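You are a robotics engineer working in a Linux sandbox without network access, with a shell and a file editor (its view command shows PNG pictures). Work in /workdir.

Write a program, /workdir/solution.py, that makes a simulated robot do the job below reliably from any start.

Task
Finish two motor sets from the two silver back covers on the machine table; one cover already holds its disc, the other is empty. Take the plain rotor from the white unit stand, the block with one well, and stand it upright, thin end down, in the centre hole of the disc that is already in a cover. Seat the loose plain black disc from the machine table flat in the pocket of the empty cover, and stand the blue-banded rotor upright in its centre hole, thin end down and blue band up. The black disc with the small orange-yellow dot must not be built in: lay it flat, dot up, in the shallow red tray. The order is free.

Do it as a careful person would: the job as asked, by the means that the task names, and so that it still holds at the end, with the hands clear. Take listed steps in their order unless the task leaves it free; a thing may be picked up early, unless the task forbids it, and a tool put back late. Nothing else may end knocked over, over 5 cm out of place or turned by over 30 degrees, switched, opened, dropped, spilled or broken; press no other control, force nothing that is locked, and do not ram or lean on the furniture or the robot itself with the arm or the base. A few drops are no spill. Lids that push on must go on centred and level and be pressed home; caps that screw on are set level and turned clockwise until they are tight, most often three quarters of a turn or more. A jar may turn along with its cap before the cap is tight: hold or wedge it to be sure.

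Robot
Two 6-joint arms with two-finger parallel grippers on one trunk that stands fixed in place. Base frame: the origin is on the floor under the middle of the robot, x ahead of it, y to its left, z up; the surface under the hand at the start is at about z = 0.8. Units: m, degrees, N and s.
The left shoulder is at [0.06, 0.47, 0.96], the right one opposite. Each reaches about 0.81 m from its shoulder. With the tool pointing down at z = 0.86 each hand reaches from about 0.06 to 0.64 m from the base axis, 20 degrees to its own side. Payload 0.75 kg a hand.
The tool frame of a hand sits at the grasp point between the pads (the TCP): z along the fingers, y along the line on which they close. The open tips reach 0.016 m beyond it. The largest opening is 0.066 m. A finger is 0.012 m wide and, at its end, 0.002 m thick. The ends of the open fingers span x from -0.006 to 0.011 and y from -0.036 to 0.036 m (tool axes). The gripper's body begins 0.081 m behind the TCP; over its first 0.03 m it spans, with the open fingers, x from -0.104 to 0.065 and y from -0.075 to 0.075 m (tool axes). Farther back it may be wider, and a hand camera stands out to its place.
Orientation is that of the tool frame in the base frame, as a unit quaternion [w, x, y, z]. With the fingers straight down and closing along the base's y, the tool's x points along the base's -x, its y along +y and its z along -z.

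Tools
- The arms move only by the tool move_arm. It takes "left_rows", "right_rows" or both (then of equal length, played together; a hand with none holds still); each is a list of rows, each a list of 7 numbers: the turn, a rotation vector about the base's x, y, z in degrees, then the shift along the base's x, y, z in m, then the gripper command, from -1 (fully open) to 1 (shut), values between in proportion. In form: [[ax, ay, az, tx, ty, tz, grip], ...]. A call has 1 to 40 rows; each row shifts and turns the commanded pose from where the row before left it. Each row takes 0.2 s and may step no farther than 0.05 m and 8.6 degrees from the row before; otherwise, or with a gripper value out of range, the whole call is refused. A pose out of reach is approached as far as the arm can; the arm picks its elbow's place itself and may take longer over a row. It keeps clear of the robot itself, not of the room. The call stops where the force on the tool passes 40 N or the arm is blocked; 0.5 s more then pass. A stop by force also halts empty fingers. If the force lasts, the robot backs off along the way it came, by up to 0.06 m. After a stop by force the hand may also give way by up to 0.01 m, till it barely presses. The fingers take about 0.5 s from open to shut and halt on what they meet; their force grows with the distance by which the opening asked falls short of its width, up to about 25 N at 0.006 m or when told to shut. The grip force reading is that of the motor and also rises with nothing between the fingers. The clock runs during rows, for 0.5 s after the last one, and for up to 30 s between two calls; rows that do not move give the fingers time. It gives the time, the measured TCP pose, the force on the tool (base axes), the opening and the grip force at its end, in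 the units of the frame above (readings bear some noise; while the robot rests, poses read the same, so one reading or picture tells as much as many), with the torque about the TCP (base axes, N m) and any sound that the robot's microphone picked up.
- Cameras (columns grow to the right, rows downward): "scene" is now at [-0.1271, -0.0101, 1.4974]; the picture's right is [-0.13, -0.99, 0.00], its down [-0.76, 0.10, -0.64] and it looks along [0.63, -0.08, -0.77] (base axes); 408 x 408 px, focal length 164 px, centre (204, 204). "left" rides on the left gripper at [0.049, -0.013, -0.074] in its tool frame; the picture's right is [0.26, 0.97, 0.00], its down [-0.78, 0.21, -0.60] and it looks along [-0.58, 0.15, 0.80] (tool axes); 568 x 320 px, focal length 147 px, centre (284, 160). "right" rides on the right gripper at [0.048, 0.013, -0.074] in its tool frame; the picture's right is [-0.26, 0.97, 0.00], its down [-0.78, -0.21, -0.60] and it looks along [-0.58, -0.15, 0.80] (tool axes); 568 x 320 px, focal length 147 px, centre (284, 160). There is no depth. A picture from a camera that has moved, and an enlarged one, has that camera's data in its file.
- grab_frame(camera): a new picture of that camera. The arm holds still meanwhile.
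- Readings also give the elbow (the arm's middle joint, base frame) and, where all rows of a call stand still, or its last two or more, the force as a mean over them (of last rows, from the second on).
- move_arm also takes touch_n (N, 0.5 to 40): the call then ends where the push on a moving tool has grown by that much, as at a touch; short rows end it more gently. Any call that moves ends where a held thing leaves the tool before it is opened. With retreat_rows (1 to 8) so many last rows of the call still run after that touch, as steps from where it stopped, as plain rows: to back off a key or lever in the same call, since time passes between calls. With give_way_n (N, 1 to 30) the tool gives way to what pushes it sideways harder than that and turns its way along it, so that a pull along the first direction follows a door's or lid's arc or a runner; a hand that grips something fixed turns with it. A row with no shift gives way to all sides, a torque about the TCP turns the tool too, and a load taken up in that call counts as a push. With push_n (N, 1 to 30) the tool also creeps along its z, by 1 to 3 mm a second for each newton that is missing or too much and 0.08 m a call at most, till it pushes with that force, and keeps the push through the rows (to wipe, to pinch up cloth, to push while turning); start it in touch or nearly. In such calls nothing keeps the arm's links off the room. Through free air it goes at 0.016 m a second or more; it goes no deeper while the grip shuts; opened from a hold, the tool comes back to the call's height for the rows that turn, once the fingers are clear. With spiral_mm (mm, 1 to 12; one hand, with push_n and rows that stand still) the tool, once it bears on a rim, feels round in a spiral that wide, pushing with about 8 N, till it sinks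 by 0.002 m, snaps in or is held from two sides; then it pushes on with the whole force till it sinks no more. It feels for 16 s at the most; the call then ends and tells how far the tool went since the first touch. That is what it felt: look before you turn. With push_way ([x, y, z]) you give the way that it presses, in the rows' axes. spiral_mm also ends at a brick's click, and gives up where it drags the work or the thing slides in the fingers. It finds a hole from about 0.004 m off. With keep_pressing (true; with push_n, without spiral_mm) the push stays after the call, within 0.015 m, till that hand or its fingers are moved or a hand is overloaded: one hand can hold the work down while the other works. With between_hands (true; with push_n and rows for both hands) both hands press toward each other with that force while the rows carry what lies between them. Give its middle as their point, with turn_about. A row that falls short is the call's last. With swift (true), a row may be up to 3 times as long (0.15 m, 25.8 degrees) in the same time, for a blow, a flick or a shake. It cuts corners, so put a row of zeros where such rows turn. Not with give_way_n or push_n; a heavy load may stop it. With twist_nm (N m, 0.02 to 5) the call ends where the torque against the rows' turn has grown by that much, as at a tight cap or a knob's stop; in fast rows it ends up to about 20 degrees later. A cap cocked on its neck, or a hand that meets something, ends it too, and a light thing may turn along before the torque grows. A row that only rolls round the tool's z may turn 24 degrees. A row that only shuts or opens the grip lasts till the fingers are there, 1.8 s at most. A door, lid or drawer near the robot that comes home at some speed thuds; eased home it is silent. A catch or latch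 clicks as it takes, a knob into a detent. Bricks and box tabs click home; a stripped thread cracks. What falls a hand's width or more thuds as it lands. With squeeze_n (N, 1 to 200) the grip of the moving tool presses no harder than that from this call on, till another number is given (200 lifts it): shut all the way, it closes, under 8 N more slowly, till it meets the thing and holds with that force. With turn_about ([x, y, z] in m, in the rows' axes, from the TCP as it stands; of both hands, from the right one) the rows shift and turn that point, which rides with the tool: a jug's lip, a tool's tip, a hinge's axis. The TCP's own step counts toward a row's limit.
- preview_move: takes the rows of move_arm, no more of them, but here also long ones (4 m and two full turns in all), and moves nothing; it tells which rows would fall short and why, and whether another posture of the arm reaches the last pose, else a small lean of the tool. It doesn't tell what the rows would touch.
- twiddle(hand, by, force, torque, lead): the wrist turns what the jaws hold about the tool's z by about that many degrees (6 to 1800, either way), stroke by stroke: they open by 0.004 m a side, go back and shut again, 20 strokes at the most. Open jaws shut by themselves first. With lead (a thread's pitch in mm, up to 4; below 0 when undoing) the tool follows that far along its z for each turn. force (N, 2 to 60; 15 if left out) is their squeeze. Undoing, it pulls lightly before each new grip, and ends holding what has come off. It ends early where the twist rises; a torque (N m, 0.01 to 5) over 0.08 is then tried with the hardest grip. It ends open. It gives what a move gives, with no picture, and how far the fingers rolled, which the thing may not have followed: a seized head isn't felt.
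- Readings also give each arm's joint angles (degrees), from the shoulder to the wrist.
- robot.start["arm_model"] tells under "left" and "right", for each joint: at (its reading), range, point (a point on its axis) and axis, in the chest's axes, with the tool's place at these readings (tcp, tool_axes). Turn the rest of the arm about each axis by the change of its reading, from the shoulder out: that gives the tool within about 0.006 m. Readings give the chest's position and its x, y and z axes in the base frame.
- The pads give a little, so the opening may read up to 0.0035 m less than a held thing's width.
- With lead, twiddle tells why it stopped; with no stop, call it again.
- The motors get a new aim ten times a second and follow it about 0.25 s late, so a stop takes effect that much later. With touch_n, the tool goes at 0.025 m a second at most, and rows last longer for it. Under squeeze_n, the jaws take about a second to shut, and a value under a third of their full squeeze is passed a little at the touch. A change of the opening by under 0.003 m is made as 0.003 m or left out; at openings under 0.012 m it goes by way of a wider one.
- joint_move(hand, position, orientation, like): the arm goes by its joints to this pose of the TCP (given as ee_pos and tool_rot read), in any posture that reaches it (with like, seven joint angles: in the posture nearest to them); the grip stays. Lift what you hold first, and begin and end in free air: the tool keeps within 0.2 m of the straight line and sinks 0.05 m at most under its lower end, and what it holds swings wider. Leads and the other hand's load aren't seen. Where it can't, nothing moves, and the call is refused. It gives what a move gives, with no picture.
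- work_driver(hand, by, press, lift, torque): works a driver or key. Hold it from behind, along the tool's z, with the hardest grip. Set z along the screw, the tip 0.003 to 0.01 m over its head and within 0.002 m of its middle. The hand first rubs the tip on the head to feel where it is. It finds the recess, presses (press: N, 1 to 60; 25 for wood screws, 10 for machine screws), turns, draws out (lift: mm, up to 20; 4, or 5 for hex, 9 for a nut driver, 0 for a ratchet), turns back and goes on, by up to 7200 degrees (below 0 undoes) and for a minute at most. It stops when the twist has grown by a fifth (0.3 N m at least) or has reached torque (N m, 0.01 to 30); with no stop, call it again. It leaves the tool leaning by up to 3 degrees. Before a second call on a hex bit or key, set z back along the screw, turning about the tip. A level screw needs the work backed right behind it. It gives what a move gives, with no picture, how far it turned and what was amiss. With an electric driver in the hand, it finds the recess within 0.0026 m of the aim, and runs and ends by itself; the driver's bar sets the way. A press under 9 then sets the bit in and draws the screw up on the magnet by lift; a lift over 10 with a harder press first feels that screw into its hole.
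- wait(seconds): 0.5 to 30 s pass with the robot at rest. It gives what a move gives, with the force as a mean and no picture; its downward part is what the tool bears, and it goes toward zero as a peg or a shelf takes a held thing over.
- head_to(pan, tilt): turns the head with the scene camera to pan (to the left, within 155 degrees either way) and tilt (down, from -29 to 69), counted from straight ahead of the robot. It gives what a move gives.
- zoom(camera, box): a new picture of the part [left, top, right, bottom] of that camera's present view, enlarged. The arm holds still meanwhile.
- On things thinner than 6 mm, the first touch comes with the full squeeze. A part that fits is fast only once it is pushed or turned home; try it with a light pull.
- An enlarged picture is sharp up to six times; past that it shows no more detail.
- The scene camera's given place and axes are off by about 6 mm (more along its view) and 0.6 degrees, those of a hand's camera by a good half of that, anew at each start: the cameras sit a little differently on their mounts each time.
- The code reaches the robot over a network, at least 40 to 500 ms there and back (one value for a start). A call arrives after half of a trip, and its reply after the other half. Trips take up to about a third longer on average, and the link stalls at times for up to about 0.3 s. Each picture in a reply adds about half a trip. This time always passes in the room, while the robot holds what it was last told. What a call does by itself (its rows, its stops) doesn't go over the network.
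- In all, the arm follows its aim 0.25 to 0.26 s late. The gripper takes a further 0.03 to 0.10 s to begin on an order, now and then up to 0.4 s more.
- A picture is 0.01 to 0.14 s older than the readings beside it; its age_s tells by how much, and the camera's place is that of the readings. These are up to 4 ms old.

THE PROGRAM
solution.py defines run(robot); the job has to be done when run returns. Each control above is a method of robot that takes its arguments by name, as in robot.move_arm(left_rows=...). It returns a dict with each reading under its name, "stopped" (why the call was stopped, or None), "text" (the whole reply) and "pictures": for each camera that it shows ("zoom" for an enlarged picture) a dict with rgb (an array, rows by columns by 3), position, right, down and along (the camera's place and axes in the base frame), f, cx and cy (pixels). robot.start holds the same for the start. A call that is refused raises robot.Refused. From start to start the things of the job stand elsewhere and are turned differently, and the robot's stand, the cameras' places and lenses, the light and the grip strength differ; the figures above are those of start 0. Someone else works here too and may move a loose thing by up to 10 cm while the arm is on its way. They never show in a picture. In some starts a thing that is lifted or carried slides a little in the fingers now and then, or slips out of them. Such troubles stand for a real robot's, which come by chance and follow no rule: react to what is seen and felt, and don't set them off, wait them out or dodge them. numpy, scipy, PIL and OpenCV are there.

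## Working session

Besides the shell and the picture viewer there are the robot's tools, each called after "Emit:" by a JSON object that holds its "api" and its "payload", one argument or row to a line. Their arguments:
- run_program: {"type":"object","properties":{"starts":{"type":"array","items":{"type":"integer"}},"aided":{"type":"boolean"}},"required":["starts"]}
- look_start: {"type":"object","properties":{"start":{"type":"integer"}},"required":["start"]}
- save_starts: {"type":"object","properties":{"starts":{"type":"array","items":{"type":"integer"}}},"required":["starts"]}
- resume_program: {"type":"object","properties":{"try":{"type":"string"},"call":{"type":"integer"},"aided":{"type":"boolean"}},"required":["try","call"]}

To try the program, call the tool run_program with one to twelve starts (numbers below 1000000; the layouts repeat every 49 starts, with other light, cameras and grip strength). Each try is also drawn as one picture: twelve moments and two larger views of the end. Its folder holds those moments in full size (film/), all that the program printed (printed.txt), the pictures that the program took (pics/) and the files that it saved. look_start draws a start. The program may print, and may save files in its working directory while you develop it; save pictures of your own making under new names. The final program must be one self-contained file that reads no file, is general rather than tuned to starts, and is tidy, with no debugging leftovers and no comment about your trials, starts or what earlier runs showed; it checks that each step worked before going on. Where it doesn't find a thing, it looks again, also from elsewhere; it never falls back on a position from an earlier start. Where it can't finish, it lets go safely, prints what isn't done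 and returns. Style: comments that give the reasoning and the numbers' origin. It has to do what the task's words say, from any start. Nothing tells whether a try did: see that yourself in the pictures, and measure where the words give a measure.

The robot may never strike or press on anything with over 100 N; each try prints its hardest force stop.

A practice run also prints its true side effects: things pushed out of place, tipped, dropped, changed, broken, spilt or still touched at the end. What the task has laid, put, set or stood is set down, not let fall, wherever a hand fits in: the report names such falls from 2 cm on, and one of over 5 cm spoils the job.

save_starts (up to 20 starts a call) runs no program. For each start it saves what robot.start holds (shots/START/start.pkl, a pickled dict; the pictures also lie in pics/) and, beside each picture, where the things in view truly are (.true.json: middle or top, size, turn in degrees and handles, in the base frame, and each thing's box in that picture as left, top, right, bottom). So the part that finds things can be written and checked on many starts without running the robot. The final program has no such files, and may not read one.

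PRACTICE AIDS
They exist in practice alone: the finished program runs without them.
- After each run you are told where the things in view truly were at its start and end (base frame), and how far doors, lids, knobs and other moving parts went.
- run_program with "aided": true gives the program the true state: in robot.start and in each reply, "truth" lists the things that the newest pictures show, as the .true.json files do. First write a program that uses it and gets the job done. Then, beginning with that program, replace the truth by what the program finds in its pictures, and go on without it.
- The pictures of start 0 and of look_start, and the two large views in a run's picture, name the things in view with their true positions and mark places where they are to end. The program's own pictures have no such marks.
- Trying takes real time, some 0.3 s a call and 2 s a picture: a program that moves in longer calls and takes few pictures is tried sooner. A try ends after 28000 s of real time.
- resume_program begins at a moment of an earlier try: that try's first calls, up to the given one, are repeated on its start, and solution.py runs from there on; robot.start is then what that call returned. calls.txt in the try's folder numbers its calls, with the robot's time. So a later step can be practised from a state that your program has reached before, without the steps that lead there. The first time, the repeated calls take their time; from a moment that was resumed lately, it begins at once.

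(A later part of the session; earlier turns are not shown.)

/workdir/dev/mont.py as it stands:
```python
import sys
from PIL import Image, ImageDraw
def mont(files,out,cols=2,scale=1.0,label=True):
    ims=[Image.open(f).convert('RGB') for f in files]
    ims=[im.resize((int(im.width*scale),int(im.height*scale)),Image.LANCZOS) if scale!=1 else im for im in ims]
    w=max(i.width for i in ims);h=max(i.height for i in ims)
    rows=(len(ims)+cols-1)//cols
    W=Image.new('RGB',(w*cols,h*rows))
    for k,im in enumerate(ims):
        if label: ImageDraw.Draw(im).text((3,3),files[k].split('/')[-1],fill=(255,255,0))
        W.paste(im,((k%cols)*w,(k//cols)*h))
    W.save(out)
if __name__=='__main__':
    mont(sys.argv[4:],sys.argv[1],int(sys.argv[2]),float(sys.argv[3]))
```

```bash
cd /workdir/dev; wc -l parts/*.py; cat parts/80_job.py
```

```text
   199 parts/10_geometry.py
   135 parts/20_pictures.py
   319 parts/30_shapes.py
   157 parts/40_belief.py
   257 parts/50_arm.py
   468 parts/60_world.py
   278 parts/70_plans.py
   410 parts/80_job.py
  2223 total
# ---------------------------------------------------------------- the job

class Job:
    """Takes, carries and sets down; every step is checked with a camera before the next."""

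    ATTEMPTS, RETRIES, ROUNDS = 8, 5, 70    # grips on one thing, tries with one grip, steps in all
    # Places and headings of the left hand, mirrored for the right, that overlook half the table.
    LOOKOUTS = [((0.46, 0.24, 1.06), -50 * DEG), ((0.42, 0.12, 1.06), 0.0)]

    def __init__(self, robot):
        self.world = world = World(robot)
        self.planner, self.errors = Planner(world), (Trouble, robot.Refused)
        # What goes where, in this order: no rotor stands in the way of the first one, and the
        # pocket is filled before the dotted disc passes over it and might fall in.
        self.anchors = {world.plain_rotor: world.built_in_disc, world.plain_disc: world.empty_cover,
                        world.dotted_disc: world.tray, world.blue_rotor: world.plain_disc}
        self.attempts, self.retries, self.searches = collections.Counter(), 0, 0
        self.relays = collections.Counter()     # tries left to take up a thing that fell into its berth

    def has_berth(self, thing):
        """Whether the place for a thing is known and, for the blue-banded rotor, built."""
        anchor = self.anchors[thing]
        return self.is_done(anchor) if anchor in self.anchors else anchor.is_known

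    def is_done(self, thing):
        anchor = self.anchors[thing]
        if not thing.is_known or thing.holder or not self.has_berth(thing):
            return False
        pose = inverse(anchor.pose) @ thing.pose
        if anchor is self.world.tray:
            return Tray.holds(pose) and tilt_of(pose) < 4 * DEG
        if is_disc(thing):
            return thing.is_seated and thing.host is anchor
        foot = apply(pose, Rotor.FOOT * UP)
        return np.hypot(*foot[:2]) < 4 * MM and foot[2] < -15 * MM and tilt_of(pose) < 6 * DEG

    def berth_of(self, thing):
        anchor = self.anchors[thing]
        if anchor is self.world.tray:
            places = apply(frame(axes=anchor.pose[:3, :3]), [(x * MM, y * MM, Tray.FLOOR + Disc.THICKNESS)
                                                             for x in (-22, 0, 22) for y in (-22, 0, 22)])
            return Berth(anchor, [frame(place, turn) for place in places for turn in HEADINGS], rise=45 * MM)
        if is_disc(thing):      # the pocket has no room for fingers, so they come to rest on its rim
            place, touching = (Cover.TOP - RIM_BELOW_TIPS + Disc.THICKNESS) * UP, (anchor,)
            return Berth(anchor, [frame(place, turn) for turn in HEADINGS], touching)
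        place, touching = -(Cover.seat[2, 3] + Rotor.FOOT) * UP, (anchor, anchor.host)
        return Berth(anchor, [frame(place, turn) for turn in HEADINGS], touching, rise=45 * MM)

    def park(self, arm):
        """Beside the work, where the head sees past the arm."""
        place = 0.33, np.sign(arm.chain.shoulder[1]) * 0.44, 1.04
        if np.linalg.norm(arm.tool[:3, 3] - place) > 0.03:
            self.planner.travel(arm, frame(place, attitude(0, 0)))

    def make_way(self, arm):
        for other in self.world.arms:
            if other is not arm:
                self.park(other)

    def take(self, thing, arm, grip, stance):
        world, part = self.world, inverse(grip)
        out = way_out(thing, thing.pose, thing.pose @ stance @ grip)

        def short_of_it(share, more=0.0):
            """The pose at which the thing would lie in a hand that is still on its way in."""
            return shifted(thing.pose, share * out + more * unit(out))

        arm.set_jaws(opening_for(thing))
        stands = [short_of_it(1, more) @ stance @ grip for more in (0.05, 0.025, 0)]
        self.planner.travel(arm, next((tool for tool in stands if arm.joints_for(tool) is not None), stands[-1]))
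        world.measure_fingers(arm)
        world.confirm(arm, thing)
        world.look_round(arm, 2, thing)
        arm.line(part, short_of_it(1))
        world.confirm(arm, thing)
        arm.settle(part, short_of_it(1), spreads((1.5, 1.5, 3), (1.5, 1.5, 4)))
        out = way_out(thing, thing.pose, arm.tool)
        arm.line(part, short_of_it(0, 2 * MM), step=5 * MM)
        world.confirm(arm, thing)
        arm.settle(part, thing.pose, spreads((1.2, 1.2, 0.8) if is_disc(thing) else 2, (1.5, 1.5, 4)))
        arm.set_jaws(0)
        # The jaws centre the thing. Its y is laid along them, as it can slide only across that.
        local = inverse(arm.tool) @ thing.pose
        across = unit(np.cross([0, 1, 0], local[:3, 2]))
        local = frame(local[:3, 3] * [1, 0, 1], np.c_[across, np.cross(local[:3, 2], across), local[:3, 2]])
        thing.put(arm.tool @ local, spreads((1, 0.5, 1), (1.5, 2, 0)), arm)
        arm.held, arm.held_width, self.retries = thing, 2 * thing.shape.RADIUS - 1.5 * MM, 0
        self.check_hold(arm)
        self.relays[thing] = 0

    def check_hold(self, arm):
        self.check_width(arm)
        self.world.confirm(arm, arm.held)

    def check_width(self, arm):
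        """The pads give by up to 3.5 mm. A rotor that slides down is caught by its thin shaft."""
        thing, reading = arm.held, f"the fingers, which read {arm.opening / MM:.0f} mm"
        if abs(arm.opening - arm.held_width) < 4 * MM:
            return
        if not is_disc(thing) and arm.opening > 8 * MM:
            self.world.find_in_hand(arm)
            raise Trouble(f"the {thing.name} has slid in {reading}")
        if thing is self.world.dotted_disc and thing.place[2] > TABLE_Z + 25 * MM:
            self.relays[thing] = 2      # even if it has landed in the tray, it is to be laid there
        self.world.lose(thing)
        raise Trouble(f"the {thing.name} is not in {reading}")

    def lift(self, arm):
        """Straight up until the load is clear. Only a rotor in a hole has to keep its own line."""
        thing = arm.held
        if is_lying(thing, thing.pose) and thing.lowest < TABLE_Z + 4 * MM:
            shift = self.planner.way_in(arm, thing, thing.pose, inverse(thing.local))[1]
            if shift.any():
                arm.drag(shift)
                self.check_hold(arm)
        if is_disc(thing) or tilt_of(thing.pose) > 25 * DEG:
            way, tolerance = UP, spreads((3, 3, 0.3), (1, 1, 3))
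        else:
            way, tolerance = thing.pose[:3, 2], spreads(0.1, (0.1, 0.1, 3))
        goal = shifted(thing.pose, self.planner.rise_to_clear(thing) * way)
        for _ in range(3):
            if thing.place[2] > goal[2, 3] - 7 * MM:
                return
            arm.line(thing.local, goal, 4 * MM, tolerance)
        raise Trouble(f"the {thing.name} does not come up")

    def bring_over(self, arm, berth):
        """Carry the load to above a berth. Gives its pose there as a function of the height."""
        grip = inverse(arm.held.local)
        merit, choice = self.planner.best_choice(arm, arm.held, grip, berth)
        if merit == -np.inf:
            raise Trouble(f"the {arm.side} hand cannot set the {arm.held.name} down there")
        self.planner.travel(arm, berth.pose(choice, berth.rise) @ grip)
        return functools.partial(berth.pose, choice)

    def set_down(self, arm, berth):
        world, thing, host = self.world, arm.held, berth.anchor.host or berth.anchor

        def look():
            self.check_hold(arm)
            return world.confirm(arm, host)

        self.lift(arm)
        self.check_hold(arm)
        goal = self.bring_over(arm, berth)
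        look()
        world.look_round(arm, 2, host)
        if not is_disc(thing):
            self.insert(arm, berth.anchor, goal, look)
            self.let_go(arm, host.pose @ Rotor.on_foot, spreads(0.5, (0.7, 0.7, 0)), host)
            world.confirm(arm, host)
            if not world.look(arm, thing):
                world.lose(thing)
                raise Trouble(f"the {thing.name} is not seen upright in its cover")
            return
        arm.line(thing.local, goal(10 * MM))
        if host is world.tray:      # its wall may now hide half of the disc
            self.check_width(arm)
            world.confirm(arm, host)
            self.lower_disc(arm, goal, 4)
            self.let_go(arm, goal(0), spreads((4, 4, 1), (1, 1, 0)), host)
            world.confirm(arm, thing)
        else:
            look()
            self.lower_disc(arm, goal, 0.8)
            self.let_go(arm, host.pose @ Cover.seat, spreads((1.5, 1.5, 0), 0), host)
            self.check_seat(arm, thing)

    def lower_disc(self, arm, goal, play):
        """Centre it to within the play (mm) for where it passes a pocket's rim, and bring it to rest."""
        part = arm.held.local
        arm.settle(part, shifted(goal(2 * MM), 3.5 * MM * arm.arc(part)), spreads((play, play, 2), (1.5, 1.5, 4)), 8)
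        for below in (1.5, 4, 8):
            arm.dip(part, goal(-below * MM))
            if arm.held.place[2] < goal(1.2 * MM)[2, 3]:
                break

    def check_seat(self, arm, disc):
        """A disc that has caught on the pocket's rim slopes by 10 degrees and lies 5 mm too high."""
        world, cover = self.world, disc.host
        world.belief.loosen(disc.name, spreads((1.5, 1.5, 3), (6, 6, 0)))
        world.confirm(arm, cover)
        if not world.look(arm, disc):
            world.lose(disc)
            raise Trouble(f"the {disc.name} does not show in the pocket")
        if disc.local[2, 3] - Cover.seat[2, 3] < 2.5 * MM and tilt_of(disc.local) < 5 * DEG:
            world.seat(disc, cover)
            world.look(arm, cover)

    def push_home(self, disc):
        """Look closely at a disc that lies over the pocket. If it has caught on the rim, the shut
        fingertips push its high edge toward the middle, where it drops in."""
        cover, height = disc.host, Cover.TOP + 4 * MM

        def point_at(*places):
            arm, axes = self.planner.pointer(places, (disc, cover))
            self.make_way(arm)
            self.planner.travel(arm, frame(places[0], axes) @ inverse(Gripper.POINT))
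            return arm, Gripper.POINT @ frame(axes=axes.T)

        arm, _ = point_at(cover.place + 75 * MM * UP)
        self.check_seat(arm, disc)
        if not disc.is_seated:
            high = -unit(disc.pose[:3, 2] * [1, 1, 0])
            start = (disc.place - cover.place) * [1, 1, 0] + (Disc.RADIUS + 12 * MM) * high + height * UP
            end = (Cover.POCKET - 3 * MM) * high + height * UP
            arm, tip = point_at(*(cover.place + place for place in (start + 30 * MM * UP, start, end)))
            self.world.confirm(arm, cover)
            arm.set_jaws(0)
            arm.line(tip, frame(cover.place + start))
            arm.settle(tip, frame(cover.place + start), spreads((3, 3, 1), 5))
            arm.line(tip, frame(cover.place + end), step=2 * MM, free=False)
            arm.line(tip, frame(cover.place + 75 * MM * UP))
            arm.set_jaws(opening_for(disc))
            disc.put(cover.pose @ Cover.seat, spreads((1.5, 1.5, 0), 0), host=cover)
            self.check_seat(arm, disc)

    def insert(self, arm, disc, goal, look):
        """Put the rotor's foot through the disc and on into the bearing in the pocket's floor."""
        world, rotor, cover, depth = self.world, arm.held, disc.host, Cover.seat[2, 3]

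        def foot_to(height, back=0.0):
            """The foot, and its goal at a height over the disc's face, or farther back on its arc."""
            foot = rotor.local @ Rotor.foot
            return foot, shifted(goal(depth + height) @ Rotor.foot, aside * [1, 1, 0] + back * arm.arc(foot))

        def height():
            return -arm.miss(arm.joints, *foot_to(0))[0][2]

        def look_twice():
            if not any([look(), world.look(None, cover)]):
                raise Trouble("no camera shows the hole")

        def enters(level, back):
            """Line up for a hole's mouth and dip into it; whether the foot gets past."""
            arm.settle(*foot_to(level - 0.5 * MM, back), spreads((0.6, 0.6, 1.5), (1.5, 1.5, 5)))
            for below in (4.5, 6, 9):
                arm.dip(*foot_to(level - below * MM))
                if height() < level - 2.5 * MM:
                    return True
            return False

        # The hand's camera is unsure along its line of sight, which the head sees from the side.
        # If the foot still lands on the hub, the hole is felt for all round; the foot's chamfer
        # finds it from 1.5 mm off.
        for aside in np.vstack([0 * UP, 0 * UP, 2.3 * MM * circle(6)[[0, 3, 1, 4, 2, 5]]]):
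            arm.line(*foot_to(6 * MM))
            look_twice()
            if enters(0, 3.5 * MM):
                break
        else:
            raise Trouble("the rotor does not go into the disc")
        # The disc has 2 mm of play and now goes along with the foot, but the bearing is in the
        # cover's middle. After a miss, the disc shows where the foot really is.
        aside = aside + cover.place - disc.place
        for around in np.vstack([0 * UP, 1.3 * MM * circle(4), 0 * UP]):
            if enters(-Disc.THICKNESS, 4.5 * MM):
                break
            arm.line(*foot_to(-5 * MM))
            world.belief.loosen(disc.name, disc.sliding(1.5, 0))
            look_twice()
            aside = (rotor.pose @ Rotor.foot)[:3, 3] + cover.place - 2 * disc.place + around
        else:
            raise Trouble("the rotor does not go into the bearing")
        for _ in range(3):
            arm.line(*foot_to(-depth - 3 * MM), step=3 * MM, free=False)
            if height() > -depth + 4 * MM:      # it may be home all the same, having slid in the fingers
                look_twice()
            if height() < -depth + 4 * MM:
                return
        raise Trouble("the rotor does not go home")

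    def let_go(self, arm, pose, sigma, host=None):
        """Open and draw back; the thing should then be at this pose, give or take sigma."""
        thing, arm.held = arm.held, None
        thing.put(pose, sigma, host=host)
        arm.set_jaws(opening_for(thing))
        arm.shift(way_out(thing, pose, arm.tool) + (30 * MM * UP if is_disc(thing) else 0), step=5 * MM)

    def put_aside(self, arm, berth=None):
        """Lay what a hand holds on a free place of the table. This has to work even unseen."""
        thing = arm.held
        berth = berth or Berth(None, [pose for spare in self.planner.spare_berths(thing) for pose in spare.poses])
        self.lift(arm)
        goal = self.bring_over(arm, berth)
        self.check_width(arm)
        self.world.look_round(arm, 2)
        arm.line(thing.local, goal(10 * MM))
        arm.line(thing.local, goal(-4 * MM), step=3 * MM, free=False)
        self.let_go(arm, goal(0), spreads(0.5, 0.3))
        self.world.belief.loosen(thing.name, thing.sliding(5, 5))

    def put_down_here(self, arm):
        """The last resort with a load: lower it where it is, until it meets something."""
        thing = arm.held
        with contextlib.suppress(*self.errors):
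            arm.shift((TABLE_Z - thing.lowest) * UP, step=3 * MM, free=False)
        with contextlib.suppress(*self.errors):
            self.let_go(arm, thing.pose, spreads(5, 5))
        self.world.lose(thing)

    def withdraw(self, arm):
        """Open an empty hand and draw it off whatever it is near: along its fingers, or else up."""
        if arm.grip > 0.9:
            arm.set_jaws(min(arm.opening + 14 * MM, 66 * MM))
        for way in -arm.tool[:3, 2], UP:
            if self.planner.free_room(arm, arm.joints) < 10 * MM:
                with contextlib.suppress(Trouble):
                    arm.shift(52 * MM * way, step=5 * MM)

    def take_stock(self):
        """Clear the head's view and look at everything."""
        for arm in self.world.arms:
            self.withdraw(arm)
            self.park(arm)
            self.world.measure_fingers(arm)
        self.world.survey()

    def search_by_hand(self):
        """Look for what the head does not find from above either half of the table."""
        self.searches += 1
        for arm in self.world.arms:
            if len(self.world.known()) < len(self.world.things):
                side = np.sign(arm.chain.shoulder[1])
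                place, heading = self.LOOKOUTS[self.searches % len(self.LOOKOUTS)]
                self.planner.travel(arm, frame(np.multiply(place, (1, side, 1)), attitude(side * heading, 30 * DEG)))
                self.world.look_round(arm, 3)
                self.world.survey(arm, recheck=False)
                self.park(arm)

    def go_on_with(self, arm):
        """After trouble with a thing in the hand: find its berth again, or else lay it aside."""
        thing = arm.held
        self.check_width(arm)
        self.retries += 1
        if self.retries > self.RETRIES + 2:
            return self.put_down_here(arm)
        self.lift(arm)
        for eye in arm, None:
            if not self.has_berth(thing):
                self.world.survey(eye, recheck=False)
        if self.has_berth(thing) and self.retries < self.RETRIES:
            self.set_down(arm, self.berth_of(thing))
        else:
            self.put_aside(arm)

    def move(self, thing):
        """Bring a thing to its berth, or to where the other hand reaches it."""
        self.attempts[thing] += 1
        self.relays[thing] -= 1
        if thing.in_cover and thing.host is self.anchors[thing] and np.hypot(*thing.local[:2, 3]) < Cover.POCKET:
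            return self.push_home(thing)
        berth = self.berth_of(thing)
        plan = self.planner.plan(thing, berth)
        if not plan:
            self.world.doubt(thing)
            raise Trouble(f"no hand can bring the {thing.name} to its place")
        (arm, grip, stance), spare = plan
        self.make_way(arm)
        self.take(thing, arm, grip, stance)
        if spare:
            self.put_aside(arm, spare)
        else:
            self.set_down(arm, berth)

    def run(self):
        """Work until a look from the head shows all done, or nothing is left to try."""
        world, in_doubt = self.world, True
        for _ in range(self.ROUNDS):
            try:
                laden = next((arm for arm in world.arms if arm.held), None)
                if laden:
                    self.go_on_with(laden)
                    continue
                if in_doubt:
                    self.take_stock()
                ready = [thing for thing in self.anchors if thing.is_known and self.has_berth(thing)
                         and (self.relays[thing] > 0 or not self.is_done(thing)) and self.attempts[thing] < self.ATTEMPTS]
                if world.stand.shape is FullStand:      # not found yet, and tall enough to be hit on any way
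                    ready = []
                if len(world.known()) < len(world.things) and self.searches < (1 if ready else 4):
                    self.search_by_hand()
                elif ready:
                    self.move(min(ready, key=lambda thing: self.attempts[thing] // 3))
                elif in_doubt:
                    break
                in_doubt = not ready
            except self.errors as trouble:
                print(trouble)
                in_doubt = True

    def wind_up(self):
        """Leave nothing in the hands and say what is missing."""
        for arm in self.world.arms:
            if arm.held:
                with contextlib.suppress(*self.errors):
                    self.put_aside(arm)
            if arm.held:
                self.put_down_here(arm)
        for thing, anchor in self.anchors.items():
            if not self.is_done(thing):
                print(f"Not done: the {thing.name} is not seen in place in the {anchor.name}.")


def run(robot):
    job = Job(robot)
    try:
        job.run()
    finally:
        job.wind_up()
```

```bash
cd /workdir/dev; P=../runs/047_start113/pics; python3 mont.py /tmp/m.png 3 1.0 $P/116_zoom.png $P/117_zoom.png $P/118_zoom.png $P/119_zoom.png $P/120_zoom.png $P/121_zoom.png $P/122_zoom.png $P/123_zoom.png $P/129_right.png; grep -n "" ../runs/047_start113/calls.txt | sed -n 88,96p | cut -c1-400
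```

```text
88:88 145.7 s move_arm
89:89 145.8 s zoom
90:90 149.0 s move_arm
91:91 149.1 s zoom
92:92 154.2 s move_arm
93:93 155.6 s move_arm
94:94 163.2 s move_arm
95:95 163.3 s grab_frame
96:96 163.4 s zoom
```

View /tmp/m.png

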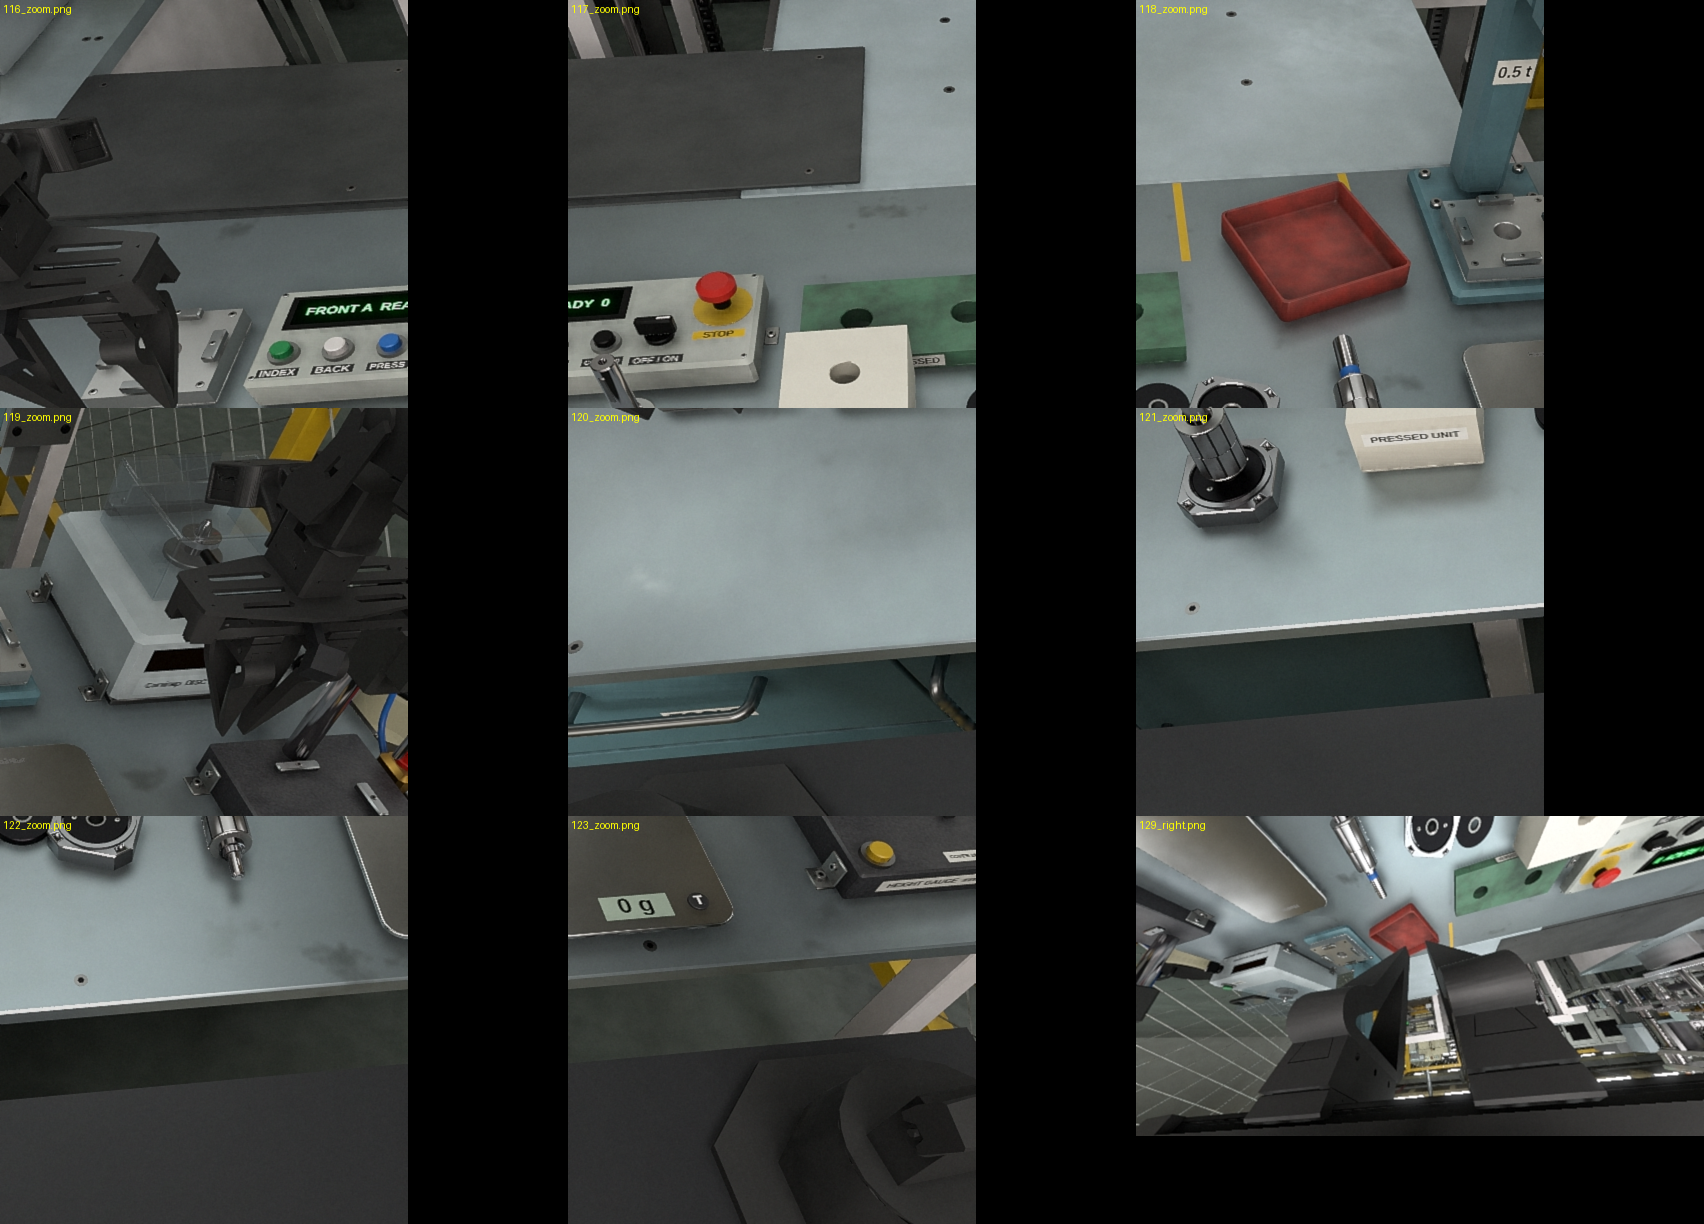

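```bash
cd /workdir/dev; cat parts/60_world.py
```

```text
# ---------------------------------------------------------------- seeing the things

class Thing:
    """A part with its pose: on the table, in a hand (holder), or in a cover or the tray (host).

    It moves with its holder or host. Its correction is in its own axes.
    """

    def __init__(self, belief, name, shape):
        self.belief, self.name, self.bare_shape = belief, name, shape
        self.family = next(kind for kind in (Disc, Cover, Rotor, Stand, Tray) if issubclass(shape, kind))
        self.base = self.holder = self.host = self.last_pose = None
        self.is_seated = False      # a disc that is known to lie flat in its cover's pocket
        self.is_shy = False         # a hand's camera has found it where the head did not
        self.wrong = []             # places where it was believed to be and could not be had
        self.surprise = 0.0         # how far from the belief it was last seen, in standard deviations

    def put(self, pose, sigma, holder=None, host=None):
        self.holder, self.host, self.is_shy = holder, host, False
        self.base = inverse(self.carrier_pose) @ pose
        self.belief.reset(self.name, sigma)

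    @property
    def in_cover(self):
        return self.host is not None and self.host.family is Cover

    @property
    def shape(self):
        return SeatedDisc if is_disc(self) and self.in_cover else self.bare_shape

    @property
    def is_known(self):
        return self.base is not None

    @property
    def local(self):
        return corrected(self.base, self.belief[self.name])

    @property
    def keys(self):
        carrier = self.holder or self.host
        return [self.name] + (carrier.keys if carrier else [])

    @property
    def carrier_pose(self):
        return self.holder.tool if self.holder else self.host.pose if self.host else np.eye(4)

    @property
    def pose(self):
        return self.carrier_pose @ self.local

    @property
    def place(self):
        return self.pose[:3, 3]

    @property
    def lowest(self):
        return apply(self.pose, self.shape.surface())[:, 2].min()

    def sliding(self, shift_mm, turn_degrees):
        """Spread of a move over the table, in the thing's axes."""
        upward = np.abs(self.pose[2, :3]).round()
        return spreads(shift_mm * (1 - upward), turn_degrees * upward)


def is_disc(thing):
    return thing.family is Disc


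def is_lying(thing, pose):
    return not is_disc(thing) and abs(pose[2, 2]) < 0.5


class Eye:
    """A camera; it takes enlarged pictures of given places."""

    def __init__(self, robot, belief, arm, arms):
        self.robot, self.belief, self.arm, self.arms_in_view = robot, belief, arm, [arm] if arm else arms
        self.name = arm.side if arm else "scene"
        self.whole = View(robot.start["pictures"][self.name])
        self.keys = arm.keys if arm else ["scene"]
        if not arm:
            belief.reset("scene", spreads((6, 6, 10), 0.6))     # as the task states

    @property
    def pose(self):
        if self.arm:
            return self.arm.tool @ self.arm.camera_in_tool
        return corrected(self.whole.read_pose, self.belief["scene"])

    def bounds(self, points):
        """Corners of the part of the whole picture in which these points lie."""
        pixels = np.clip(self.whole.project(apply(inverse(self.pose), points)), 0, self.whole.size)
        return pixels.min(0), pixels.max(0)

    def zoom(self, corner, size):
        picture = self.robot.zoom(camera=self.name, box=np.r_[corner, corner + size].tolist())["pictures"]["zoom"]
        if self.arm:        # it may have crept on since its last reading
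            self.arm.note_pose(View(picture).read_pose @ inverse(self.arm.mount))
        return picture

    def masked(self, view):
        """The view with those fingers marked that are nearer than what they hold."""
        view.hidden[:] = 0
        for arm in self.arms_in_view:
            tool = inverse(self.pose) @ arm.tool
            for finger in Gripper.on_both(Gripper.HULL, arm.opening):
                if np.linalg.norm(apply(tool, finger).mean(0)) < np.linalg.norm(tool[:3, 3]):
                    hull = cv2.convexHull(np.rint(view.project(apply(tool, finger))).astype(np.int32))
                    cv2.fillConvexPoly(view.hidden, hull, 1)
                    cv2.polylines(view.hidden, [hull], True, 1, thickness=9)
        return view

    def close_up(self, points, margin):
        """The points with a margin (px of the whole picture), enlarged six times at the most."""
        low, high = self.bounds(points)
        size = self.whole.size * np.clip(((high - low + 2 * margin) / self.whole.size).max(), 1 / 6, 1)
        return self.masked(View(self.zoom(np.clip((low + high - size) / 2, 0, self.whole.size - size), size)))

    def panorama(self, points):
        """Enlarged tiles joined to one picture; each is scaled to the whole picture's exposure."""
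        size = self.whole.size // (4 if self.arm else 6)
        low, high = self.bounds(points)
        counts = np.clip(np.ceil((high - low) / size), 1, self.whole.size // size).astype(int)
        first = np.clip((low + high - counts * size) // 2, 0, self.whole.size - counts * size).astype(int)
        whole = self.robot.grab_frame(camera=self.name)["pictures"][self.name]["rgb"]
        corners = [first + size * [i, j] for j in range(counts[1]) for i in range(counts[0])]
        tiles = [self.zoom(corner, size) for corner in corners]
        parts = [tile["rgb"] * whole[v:v + size[1], u:u + size[0]].mean() / tile["rgb"].mean()
                 for tile, (u, v) in zip(tiles, corners)]
        rows = [np.hstack(parts[k:k + counts[0]]) for k in range(0, len(parts), counts[0])]
        return self.masked(View({**tiles[0], "rgb": np.vstack(rows).astype(np.float32)}))


class World:
    """The arms, the cameras and the things, and all looking."""

    LOW, HIGH = np.array([(0.21, -0.54), (0.81, 0.54)])     # the part of the table that the hands reach

    def __init__(self, robot):
        self.belief = belief = Belief()
        self.arms = [Arm(robot, belief, side) for side in ("right", "left")]
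        self.eyes = {arm: Eye(robot, belief, arm, self.arms) for arm in [None] + self.arms}
        self.measured, self.front = set(), self.find_front(self.eyes[None].whole)
        self.things = [Thing(belief, name, shape) for name, shape in (
            ("stand", FullStand), ("tray", Tray), ("filled cover", FullCover), ("empty cover", EmptyCover),
            ("built-in disc", Disc), ("plain disc", Disc), ("dotted disc", Disc),
            ("blue-banded rotor", BlueRotor), ("plain rotor", Rotor))]
        (self.stand, self.tray, self.filled_cover, self.empty_cover, self.built_in_disc,
         self.plain_disc, self.dotted_disc, self.blue_rotor, self.plain_rotor) = self.things
        self.built_in_disc.is_seated = True

    @classmethod
    def cells(cls, size):
        """The middles of the squares that cover the searched part of the table, on the floor."""
        return np.array(list(itertools.product(*map(np.arange, cls.LOW + size / 2, cls.HIGH, (size, size)), [0])))

    @staticmethod
    def find_front(view):
        """The x of the table's near edge: where the head's picture grows brighter all across."""
        xs, ys = np.meshgrid(np.arange(0.17, 0.4, 2 * MM), np.arange(-0.25, 0.25, 0.01), indexing="ij")
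        points = apply(inverse(view.read_pose), np.stack([xs, ys, 0 * xs + TABLE_Z], -1))
        brightness = sample(view.rgb, view.project(points)).mean(2)
        steps = np.median(brightness[10:] - brightness[:-10], axis=1)
        return xs[5:-5, 0][steps > 0.8 * steps.max()].mean()

    def known(self, *left_out):
        return [thing for thing in self.things if thing.is_known and thing not in left_out]

    def with_contents(self, thing):
        return [thing] + [part for part in self.things if part.host is thing]

    def lose(self, thing):
        """Its place is no longer known. It may only be hidden, so the arms keep off where it stood."""
        for part in reversed(self.with_contents(thing)):
            if is_disc(part):       # it may lie over the bearing
                self.empty_cover.bare_shape = Cover
            if part.holder:
                part.holder.held = None
            part.last_pose = None if part.holder or part.is_shy else part.pose
            part.base = part.holder = part.host = None

    def doubt(self, thing):
        """Give up a thing's place, and trust that place less in later searches."""
        thing.wrong.append(thing.place)
        self.lose(thing)

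    @staticmethod
    def seat(disc, cover):
        """Note that a disc lies flat in a pocket, somewhere within its play."""
        disc.is_seated, cover.bare_shape = True, Cover
        disc.put(cover.pose @ Cover.seat, spreads((1.5, 1.5, 0.2), (0.1, 0.1, 0)), host=cover)

    def screens(self, thing):
        """The neighbours that may hide part of a thing."""
        return [(inverse(other.pose) @ thing.pose, other.shape.cylinders) for other in self.known(thing)
                if len(other.shape.cylinders) and np.linalg.norm(other.place - thing.place) < 0.25]

    def expect(self, eye, thing):
        """The thing's pose before a camera: as a function of the belief, its blocks, and its spread."""
        def pose_of():
            return inverse(eye.pose) @ thing.pose
        keys = list(dict.fromkeys(eye.keys + thing.keys))
        jacobian = self.belief.linearise(pose_of, keys)[1]
        return pose_of, keys, jacobian @ self.belief.cov @ jacobian.T

    def match(self, view, eye, thing):
        """The thing's outline fitted near where it is believed to be, or None if it is not there."""
        pose_of, _, spread = self.expect(eye, thing)
        screens = self.screens(thing)
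        fit = best_fit(view, lambda pose: thing.shape.edges(pose, screens), pose_of(), spread, thing.shape.misfit)
        # Lying, a bare rotor mirrors the table, so that its flanks may not show at all.
        least = 0.33 if thing is self.plain_rotor and is_lying(thing, thing.pose) else Fit.FIRM
        return fit if fit and fit.support > least and fit.surprise < 5.5 else None

    def measure(self, view, eye, thing):
        fit = self.match(view, eye, thing)
        if fit:
            self.belief.update(*self.expect(eye, thing)[:2], fit)
            thing.surprise = fit.surprise
        return fit

    def sweep(self, view, eye, thing):
        """Poses on the table at which the picture looks like a thing, the likeliest first."""
        shape, peaks, poses = thing.shape, [], []
        above = view.from_above(eye.pose, self.LOW - 0.12, self.HIGH + 0.12, 0.85 * MM)
        for cell, yaw in itertools.product(self.cells(shape.cell), shape.yaws):
            pose = inverse(above.read_pose) @ frame(cell, rot(yaw * UP)) @ shape.resting
            points, pixels, normals, looks = in_picture(above, shape.edges(pose)[::2], pose)
            if len(pixels) > 12:
                per_metre = above.f / points[:, 2].mean()
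                reach = (shape.cell / 2 + 2 * MM) * per_metre
                scores, shifts = above.score_shifts(pixels, normals, looks, reach, 1.2, 2, evened(normals))
                is_peak = (scores > 0.2) & (scores == cv2.dilate(scores, np.ones((21, 21))))
                peaks += [(score, pose, shift / per_metre) for score, shift in zip(scores[is_peak], shifts[is_peak])]
        twins = [inverse(other.pose) for other in self.known(thing) if other.family is thing.family]
        for _, pose, shift in sorted(peaks, key=lambda peak: -peak[0])[:3000]:
            pose = above.read_pose @ shifted(pose, np.r_[shift, 0])
            if (len(poses) < 12 and pose[0, 3] > self.front - 15 * MM
                    and all(np.linalg.norm((pose - other) @ [0, 0, 0.03, 1]) > 0.02 for other in poses)
                    and all(shape.gap((into @ pose)[None, :3, 3]) > 5 * MM for into in twins)
                    and shape.has_colour(view, inverse(eye.pose) @ pose)):
                poses.append(pose)
        return poses

    def in_view(self, arm, thing, view=None):
        """The outline points of a thing and its contents that a camera should see, in its frame."""
        eye, points = self.eyes[arm], []
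        view = view or eye.masked(eye.whole)
        for part in self.with_contents(thing):
            pose = inverse(eye.pose) @ part.pose
            points.append(in_picture(view, part.shape.edges(pose, self.screens(part)), pose)[0])
        return np.vstack(points)

    def look(self, arm, thing):
        """Measure a thing with a hand's camera, or the head's; whether it shows where it should.

        What a hand holds is measured in the same picture, which ties the two together best.
        So is what a cover holds, which shows that the cover is there as well as its outline does.
        """
        eye, points = self.eyes[arm], self.in_view(arm, thing)
        if len(points) < 20:
            return False
        pose_of, _, spread = self.expect(eye, thing)
        rates = eye.whole.pixel_rates(points, pose_of()[:3, 3])
        margin = 3 + 3 * np.sqrt(np.einsum("nki,ij,nkj->nk", rates, spread, rates).max())
        view = eye.close_up(apply(eye.pose, points), margin)
        shows = any([self.measure(view, eye, part) for part in self.with_contents(thing)])
        for load in self.known(thing):
            if load.holder and len(self.in_view(arm, load, view)) > 0.6 * len(self.in_view(arm, load)):
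                self.measure(view, eye, load)
        return shows

    def confirm(self, arm, thing):
        """Look at a thing that may have shifted. False if it is out of the camera's view.

        A wider second look comes before giving it up. So it does if a held thing has moved at all
        clearly: it has then mostly moved much farther than the first fit dared to follow.
        """
        if len(self.in_view(arm, thing)) < 20:
            return False
        shows = False
        for width in (1, 5):
            if thing.holder:    # the pads fix it across the jaws; it can slide and swing between them
                self.belief.loosen(thing.name, width * spreads((1.5, 0.15, 1.5), (0.8, 2.5, 0)))
            else:
                self.belief.loosen(thing.name, width * thing.sliding(1.5, 1.5))
            shows = self.look(arm, thing) or shows
            if shows and (width > 1 or not thing.holder or thing.surprise < 1.5):
                return True
        if not thing.holder:
            self.doubt(thing)
        elif thing.family is Rotor:
            self.find_in_hand(arm)
        raise Trouble(f"the {self.eyes[arm].name} camera does not show the {thing.name} where it should be")

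    def find_in_hand(self, arm):
        """Search with both cameras for a rotor that has slid or swung far in the fingers.

        The opening tells which of its steps they hold. It has swung toward hanging, or its foot
        has dragged. If no camera shows it, the least change is supposed.
        """
        rotor, before, sigma = arm.held, arm.held.pose, spreads((5, 0.5, 5), (1.5, 6, 0))
        hanging = angle_about([0, 1, 0], rotor.local[:3, 2], arm.tool[2, :3])
        swings = np.arange(min(0, hanging) // (15 * DEG) - 1, max(0, hanging) // (15 * DEG) + 3) * 15 * DEG
        guesses = sorted((arm.tool @ frame(Gripper.PAD, rot([0, swing, 0]) @ rotor.local[:3, :3]) @ frame(-height * UP)
                          for swing in swings for height in Rotor.heights_for(arm.opening)),
                         key=lambda guess: np.linalg.norm((guess - before) @ Rotor.foot[:, 3]))
        points = np.vstack([apply(guess, Rotor.surface()) for guess in guesses])
        views = [(eye.close_up(points, 3), eye) for eye in (self.eyes[None], self.eyes[arm])]

        def support(guess):
            rotor.put(guess, sigma, arm)
            return sum(fit.support - 0.01 * fit.surprise ** 2 for view in views if (fit := self.match(*view, rotor)))

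        rotor.put(max(guesses, key=support), sigma, arm)
        arm.held_width = arm.opening
        for view in views:
            self.measure(*view, rotor)

    def look_round(self, arm, count, *left_out):
        """Measure the things nearest to a hand. They are its landmarks and its obstacles."""
        near = sorted((thing for thing in self.known(self.tray, *left_out) if not (thing.holder or thing.host)),
                      key=lambda thing: np.linalg.norm(thing.place - arm.tool[:3, 3]))
        for thing in near:
            if count and self.look(arm, thing):
                count -= 1

    def measure_fingers(self, arm):
        """Find the camera's true place on the hand from where it sees the fingertips, once."""
        def pose_of():
            return inverse(arm.camera_in_tool)
        if arm in self.measured:
            return
        rows, eye, keys = Gripper.outline(arm.opening), self.eyes[arm], arm.keys[2:]
        view = eye.close_up(apply(arm.tool, rows[:, :3]), 10)
        view.hidden[:] = 0
        pose, jacobian = self.belief.linearise(pose_of, keys)
        for width in (1, 2):
            fit = best_fit(view, lambda _: rows, pose, width ** 2 * jacobian @ self.belief.cov @ jacobian.T)
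            if fit and fit.support > 0.8:
                self.belief.update(pose_of, keys, fit)
                self.measured.add(arm)
                return

    def is_free(self, thing, pose, least):
        """Whether a disc or rotor at this pose would be at least so far from the other things."""
        return thing.family not in (Disc, Rotor) or all(
            other.shape.gap(apply(inverse(other.pose) @ pose, thing.shape.surface())).min() > least
            for other in self.known(thing))

    def is_itself(self, view, thing, pose):
        """Tell look-alikes apart by their colour, the dot and the band."""
        if not thing.shape.has_colour(view, pose, self.screens(thing)):
            return False
        if thing in (self.plain_disc, self.dotted_disc):    # the dot is a fiftieth of the face
            return (view.share("yellow", apply(pose, Disc.spots)) > 0.006) == (thing is self.dotted_disc)
        return thing is not self.plain_rotor or not BlueRotor.has_colour(view, pose)

    def whereabouts(self, view, eye, thing):
        """Groups of guesses for a missing thing: (pose, host, how far it may slide, whether it may slope).

        A thing that has fallen may lie on another, and aslant. That is the last thing to suppose.
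        """
        def raised(pose, height):
            """Nearer to the camera, on the same line of sight."""
            sight = (eye.pose - pose)[:3, 3]
            return shifted(pose, sight * height / sight[2])

        covers = [cover for cover in (self.filled_cover, self.empty_cover) if cover.is_known]
        stands = [self.stand] if self.stand.is_known else []
        if thing.family is Rotor:
            yield [(cover.pose @ Rotor.on_foot, cover, 0.7, False) for cover in covers]
            yield [(stand.pose @ Stand.seat, None, 8, False) for stand in stands]
        swept = [(pose, None) for pose in self.sweep(view, eye, thing)]
        if is_disc(thing) and self.tray.is_known:
            swept = [(raised(pose, Tray.FLOOR), self.tray) if Tray.holds(inverse(self.tray.pose) @ pose)
                     else (pose, None) for pose, _ in swept]
        yield [(pose, host, 8, False) for pose, host in swept if self.is_free(thing, pose, -8 * MM)]
        if thing.family not in (Disc, Rotor):
            return
        yield [(raised(pose, Stand.TOP), None, 8, False) for (pose, _), stand in itertools.product(swept, stands)
               if np.hypot(*(raised(pose, Stand.TOP) - stand.pose)[:2, 3]) < 1.3 * Stand.HALF]
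        if is_disc(thing):
            yield [(shifted(cover.pose @ Cover.seat, 5 * MM * UP), cover, 8, True) for cover in covers]
        else:       # with its foot only in the disc, a rotor leans by 17 degrees
            yield [(cover.pose @ frame(Cover.FLOOR * UP, rot(axis * 17 * DEG)) @ Rotor.on_foot, cover, 3, True)
                   for cover in covers for axis in circle(10)]
        yield [(raised(pose, height * MM), host, 8, True) for pose, host in swept for height in (8, 24, 40)]

    def find(self, view, eye, thing):
        """Search a picture for a thing whose place is not known."""
        def suppose(pose, host, play, slopes):
            thing.put(pose, spreads(0.3, 0.2), host=host)
            self.belief.loosen(thing.name, thing.sliding(play, 0.75 * play))
            if slopes:
                self.belief.loosen(thing.name, spreads(4 if host else 8, (8, 8, 0)))

        def is_mistaken(twin, place):
            """A disc may lie on a seated one, but then not on the same line of sight."""
            if twin.is_seated:
                return np.linalg.norm(np.cross(twin.place - place, unit(place - eye.pose[:3, 3]))) < 8 * MM
            return np.linalg.norm(twin.place - place) < 0.035

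        def credit(fit, slopes):
            """The support, less what chance adds to an outline that may slope, and less for each
            time that the place has proved wrong. In a coarse or cut view clutter fits too."""
            pose = eye.pose @ fit.pose
            place = pose[:3, 3]
            rows = thing.shape.edges(fit.pose, self.screens(thing))
            whole = max(len(rows), 0.75 * len(thing.shape.edges(fit.pose)))
            if (fit.pose[2, 3] / view.f > 1.4 * MM or len(in_picture(view, rows, fit.pose)[0]) < 0.8 * whole
                    or not self.is_itself(view, thing, fit.pose)
                    or is_lying(thing, pose) and not self.is_free(thing, pose, -12 * MM)
                    or any(is_mistaken(other, place) for other in self.known(thing) if other.family is thing.family)):
                return 0.0
            wrong = sum(np.linalg.norm(place - other) < 0.04 for other in thing.wrong)
            return fit.even_support - 0.07 * slopes - 0.04 * wrong

        found, most = [], 0.0
        for group in self.whereabouts(view, eye, thing):
            for guess in group:
                suppose(*guess)
                fit = self.match(view, eye, thing)
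                if fit and (worth := credit(fit, guess[3])) > 0.45:
                    away = 0 if thing.last_pose is None else np.linalg.norm((guess[0] - thing.last_pose)[:3, 3])
                    found.append((worth - 0.01 * fit.surprise ** 2 - away, guess, fit))
                    most = max(most, worth)
            thing.base = thing.host = None
            if most > thing.shape.sure:
                break
        if found:
            _, (*guess, slopes), fit = max(found, key=lambda entry: entry[0])
            suppose(*guess, slopes)
            if not thing.in_cover:      # the guess is from this same picture, so it is no knowledge
                self.belief.loosen(thing.name, thing.sliding(100, 30))
            self.belief.update(*self.expect(eye, thing)[:2], fit)
            if slopes:      # one view does not settle that
                self.belief.loosen(thing.name, spreads(4, (5, 5, 0)))
            thing.is_shy = eye.arm is not None

    def survey(self, arm=None, recheck=True):
        """Search the table from the head or from a hand for what is missing. With recheck, each
        thing is first looked for at its last place, unless its neighbours hide most of it."""
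        eye = self.eyes[arm]
        view = eye.panorama(np.vstack([self.cells(0.12) + (x, 0, TABLE_Z) for x in (-0.05, 0.2)]))    # for what stands out
        for thing in self.things if recheck else ():
            if thing.is_known and thing.shape is not SeatedDisc:
                pose = inverse(eye.pose) @ thing.pose
                is_bare = len(thing.shape.edges(pose, self.screens(thing))) > 0.6 * len(thing.shape.edges(pose))
                if not thing.in_cover:
                    self.belief.loosen(thing.name, thing.sliding(2, 2))
                if not self.measure(view, eye, thing) and is_bare and not thing.is_shy:
                    self.lose(thing)
        cover_of = {self.built_in_disc: self.filled_cover, self.plain_disc: self.empty_cover}
        for thing in self.things:
            if thing.is_known:
                continue
            if thing is self.plain_rotor and self.stand.shape is FullStand:
                if self.stand.is_known:         # they have been found as one, and now go their own ways
                    self.stand.bare_shape = Stand
                    thing.put(self.stand.pose @ Stand.seat, spreads((4, 4, 0.3), (0.2, 0.2, 0)))
                    self.measure(view, eye, thing)
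            elif not thing.is_seated:
                self.find(view, eye, thing)
            elif cover_of[thing].is_known:      # it stays in its pocket, though a rotor may hide it
                self.seat(thing, cover_of[thing])
                self.measure(view, eye, thing)
```

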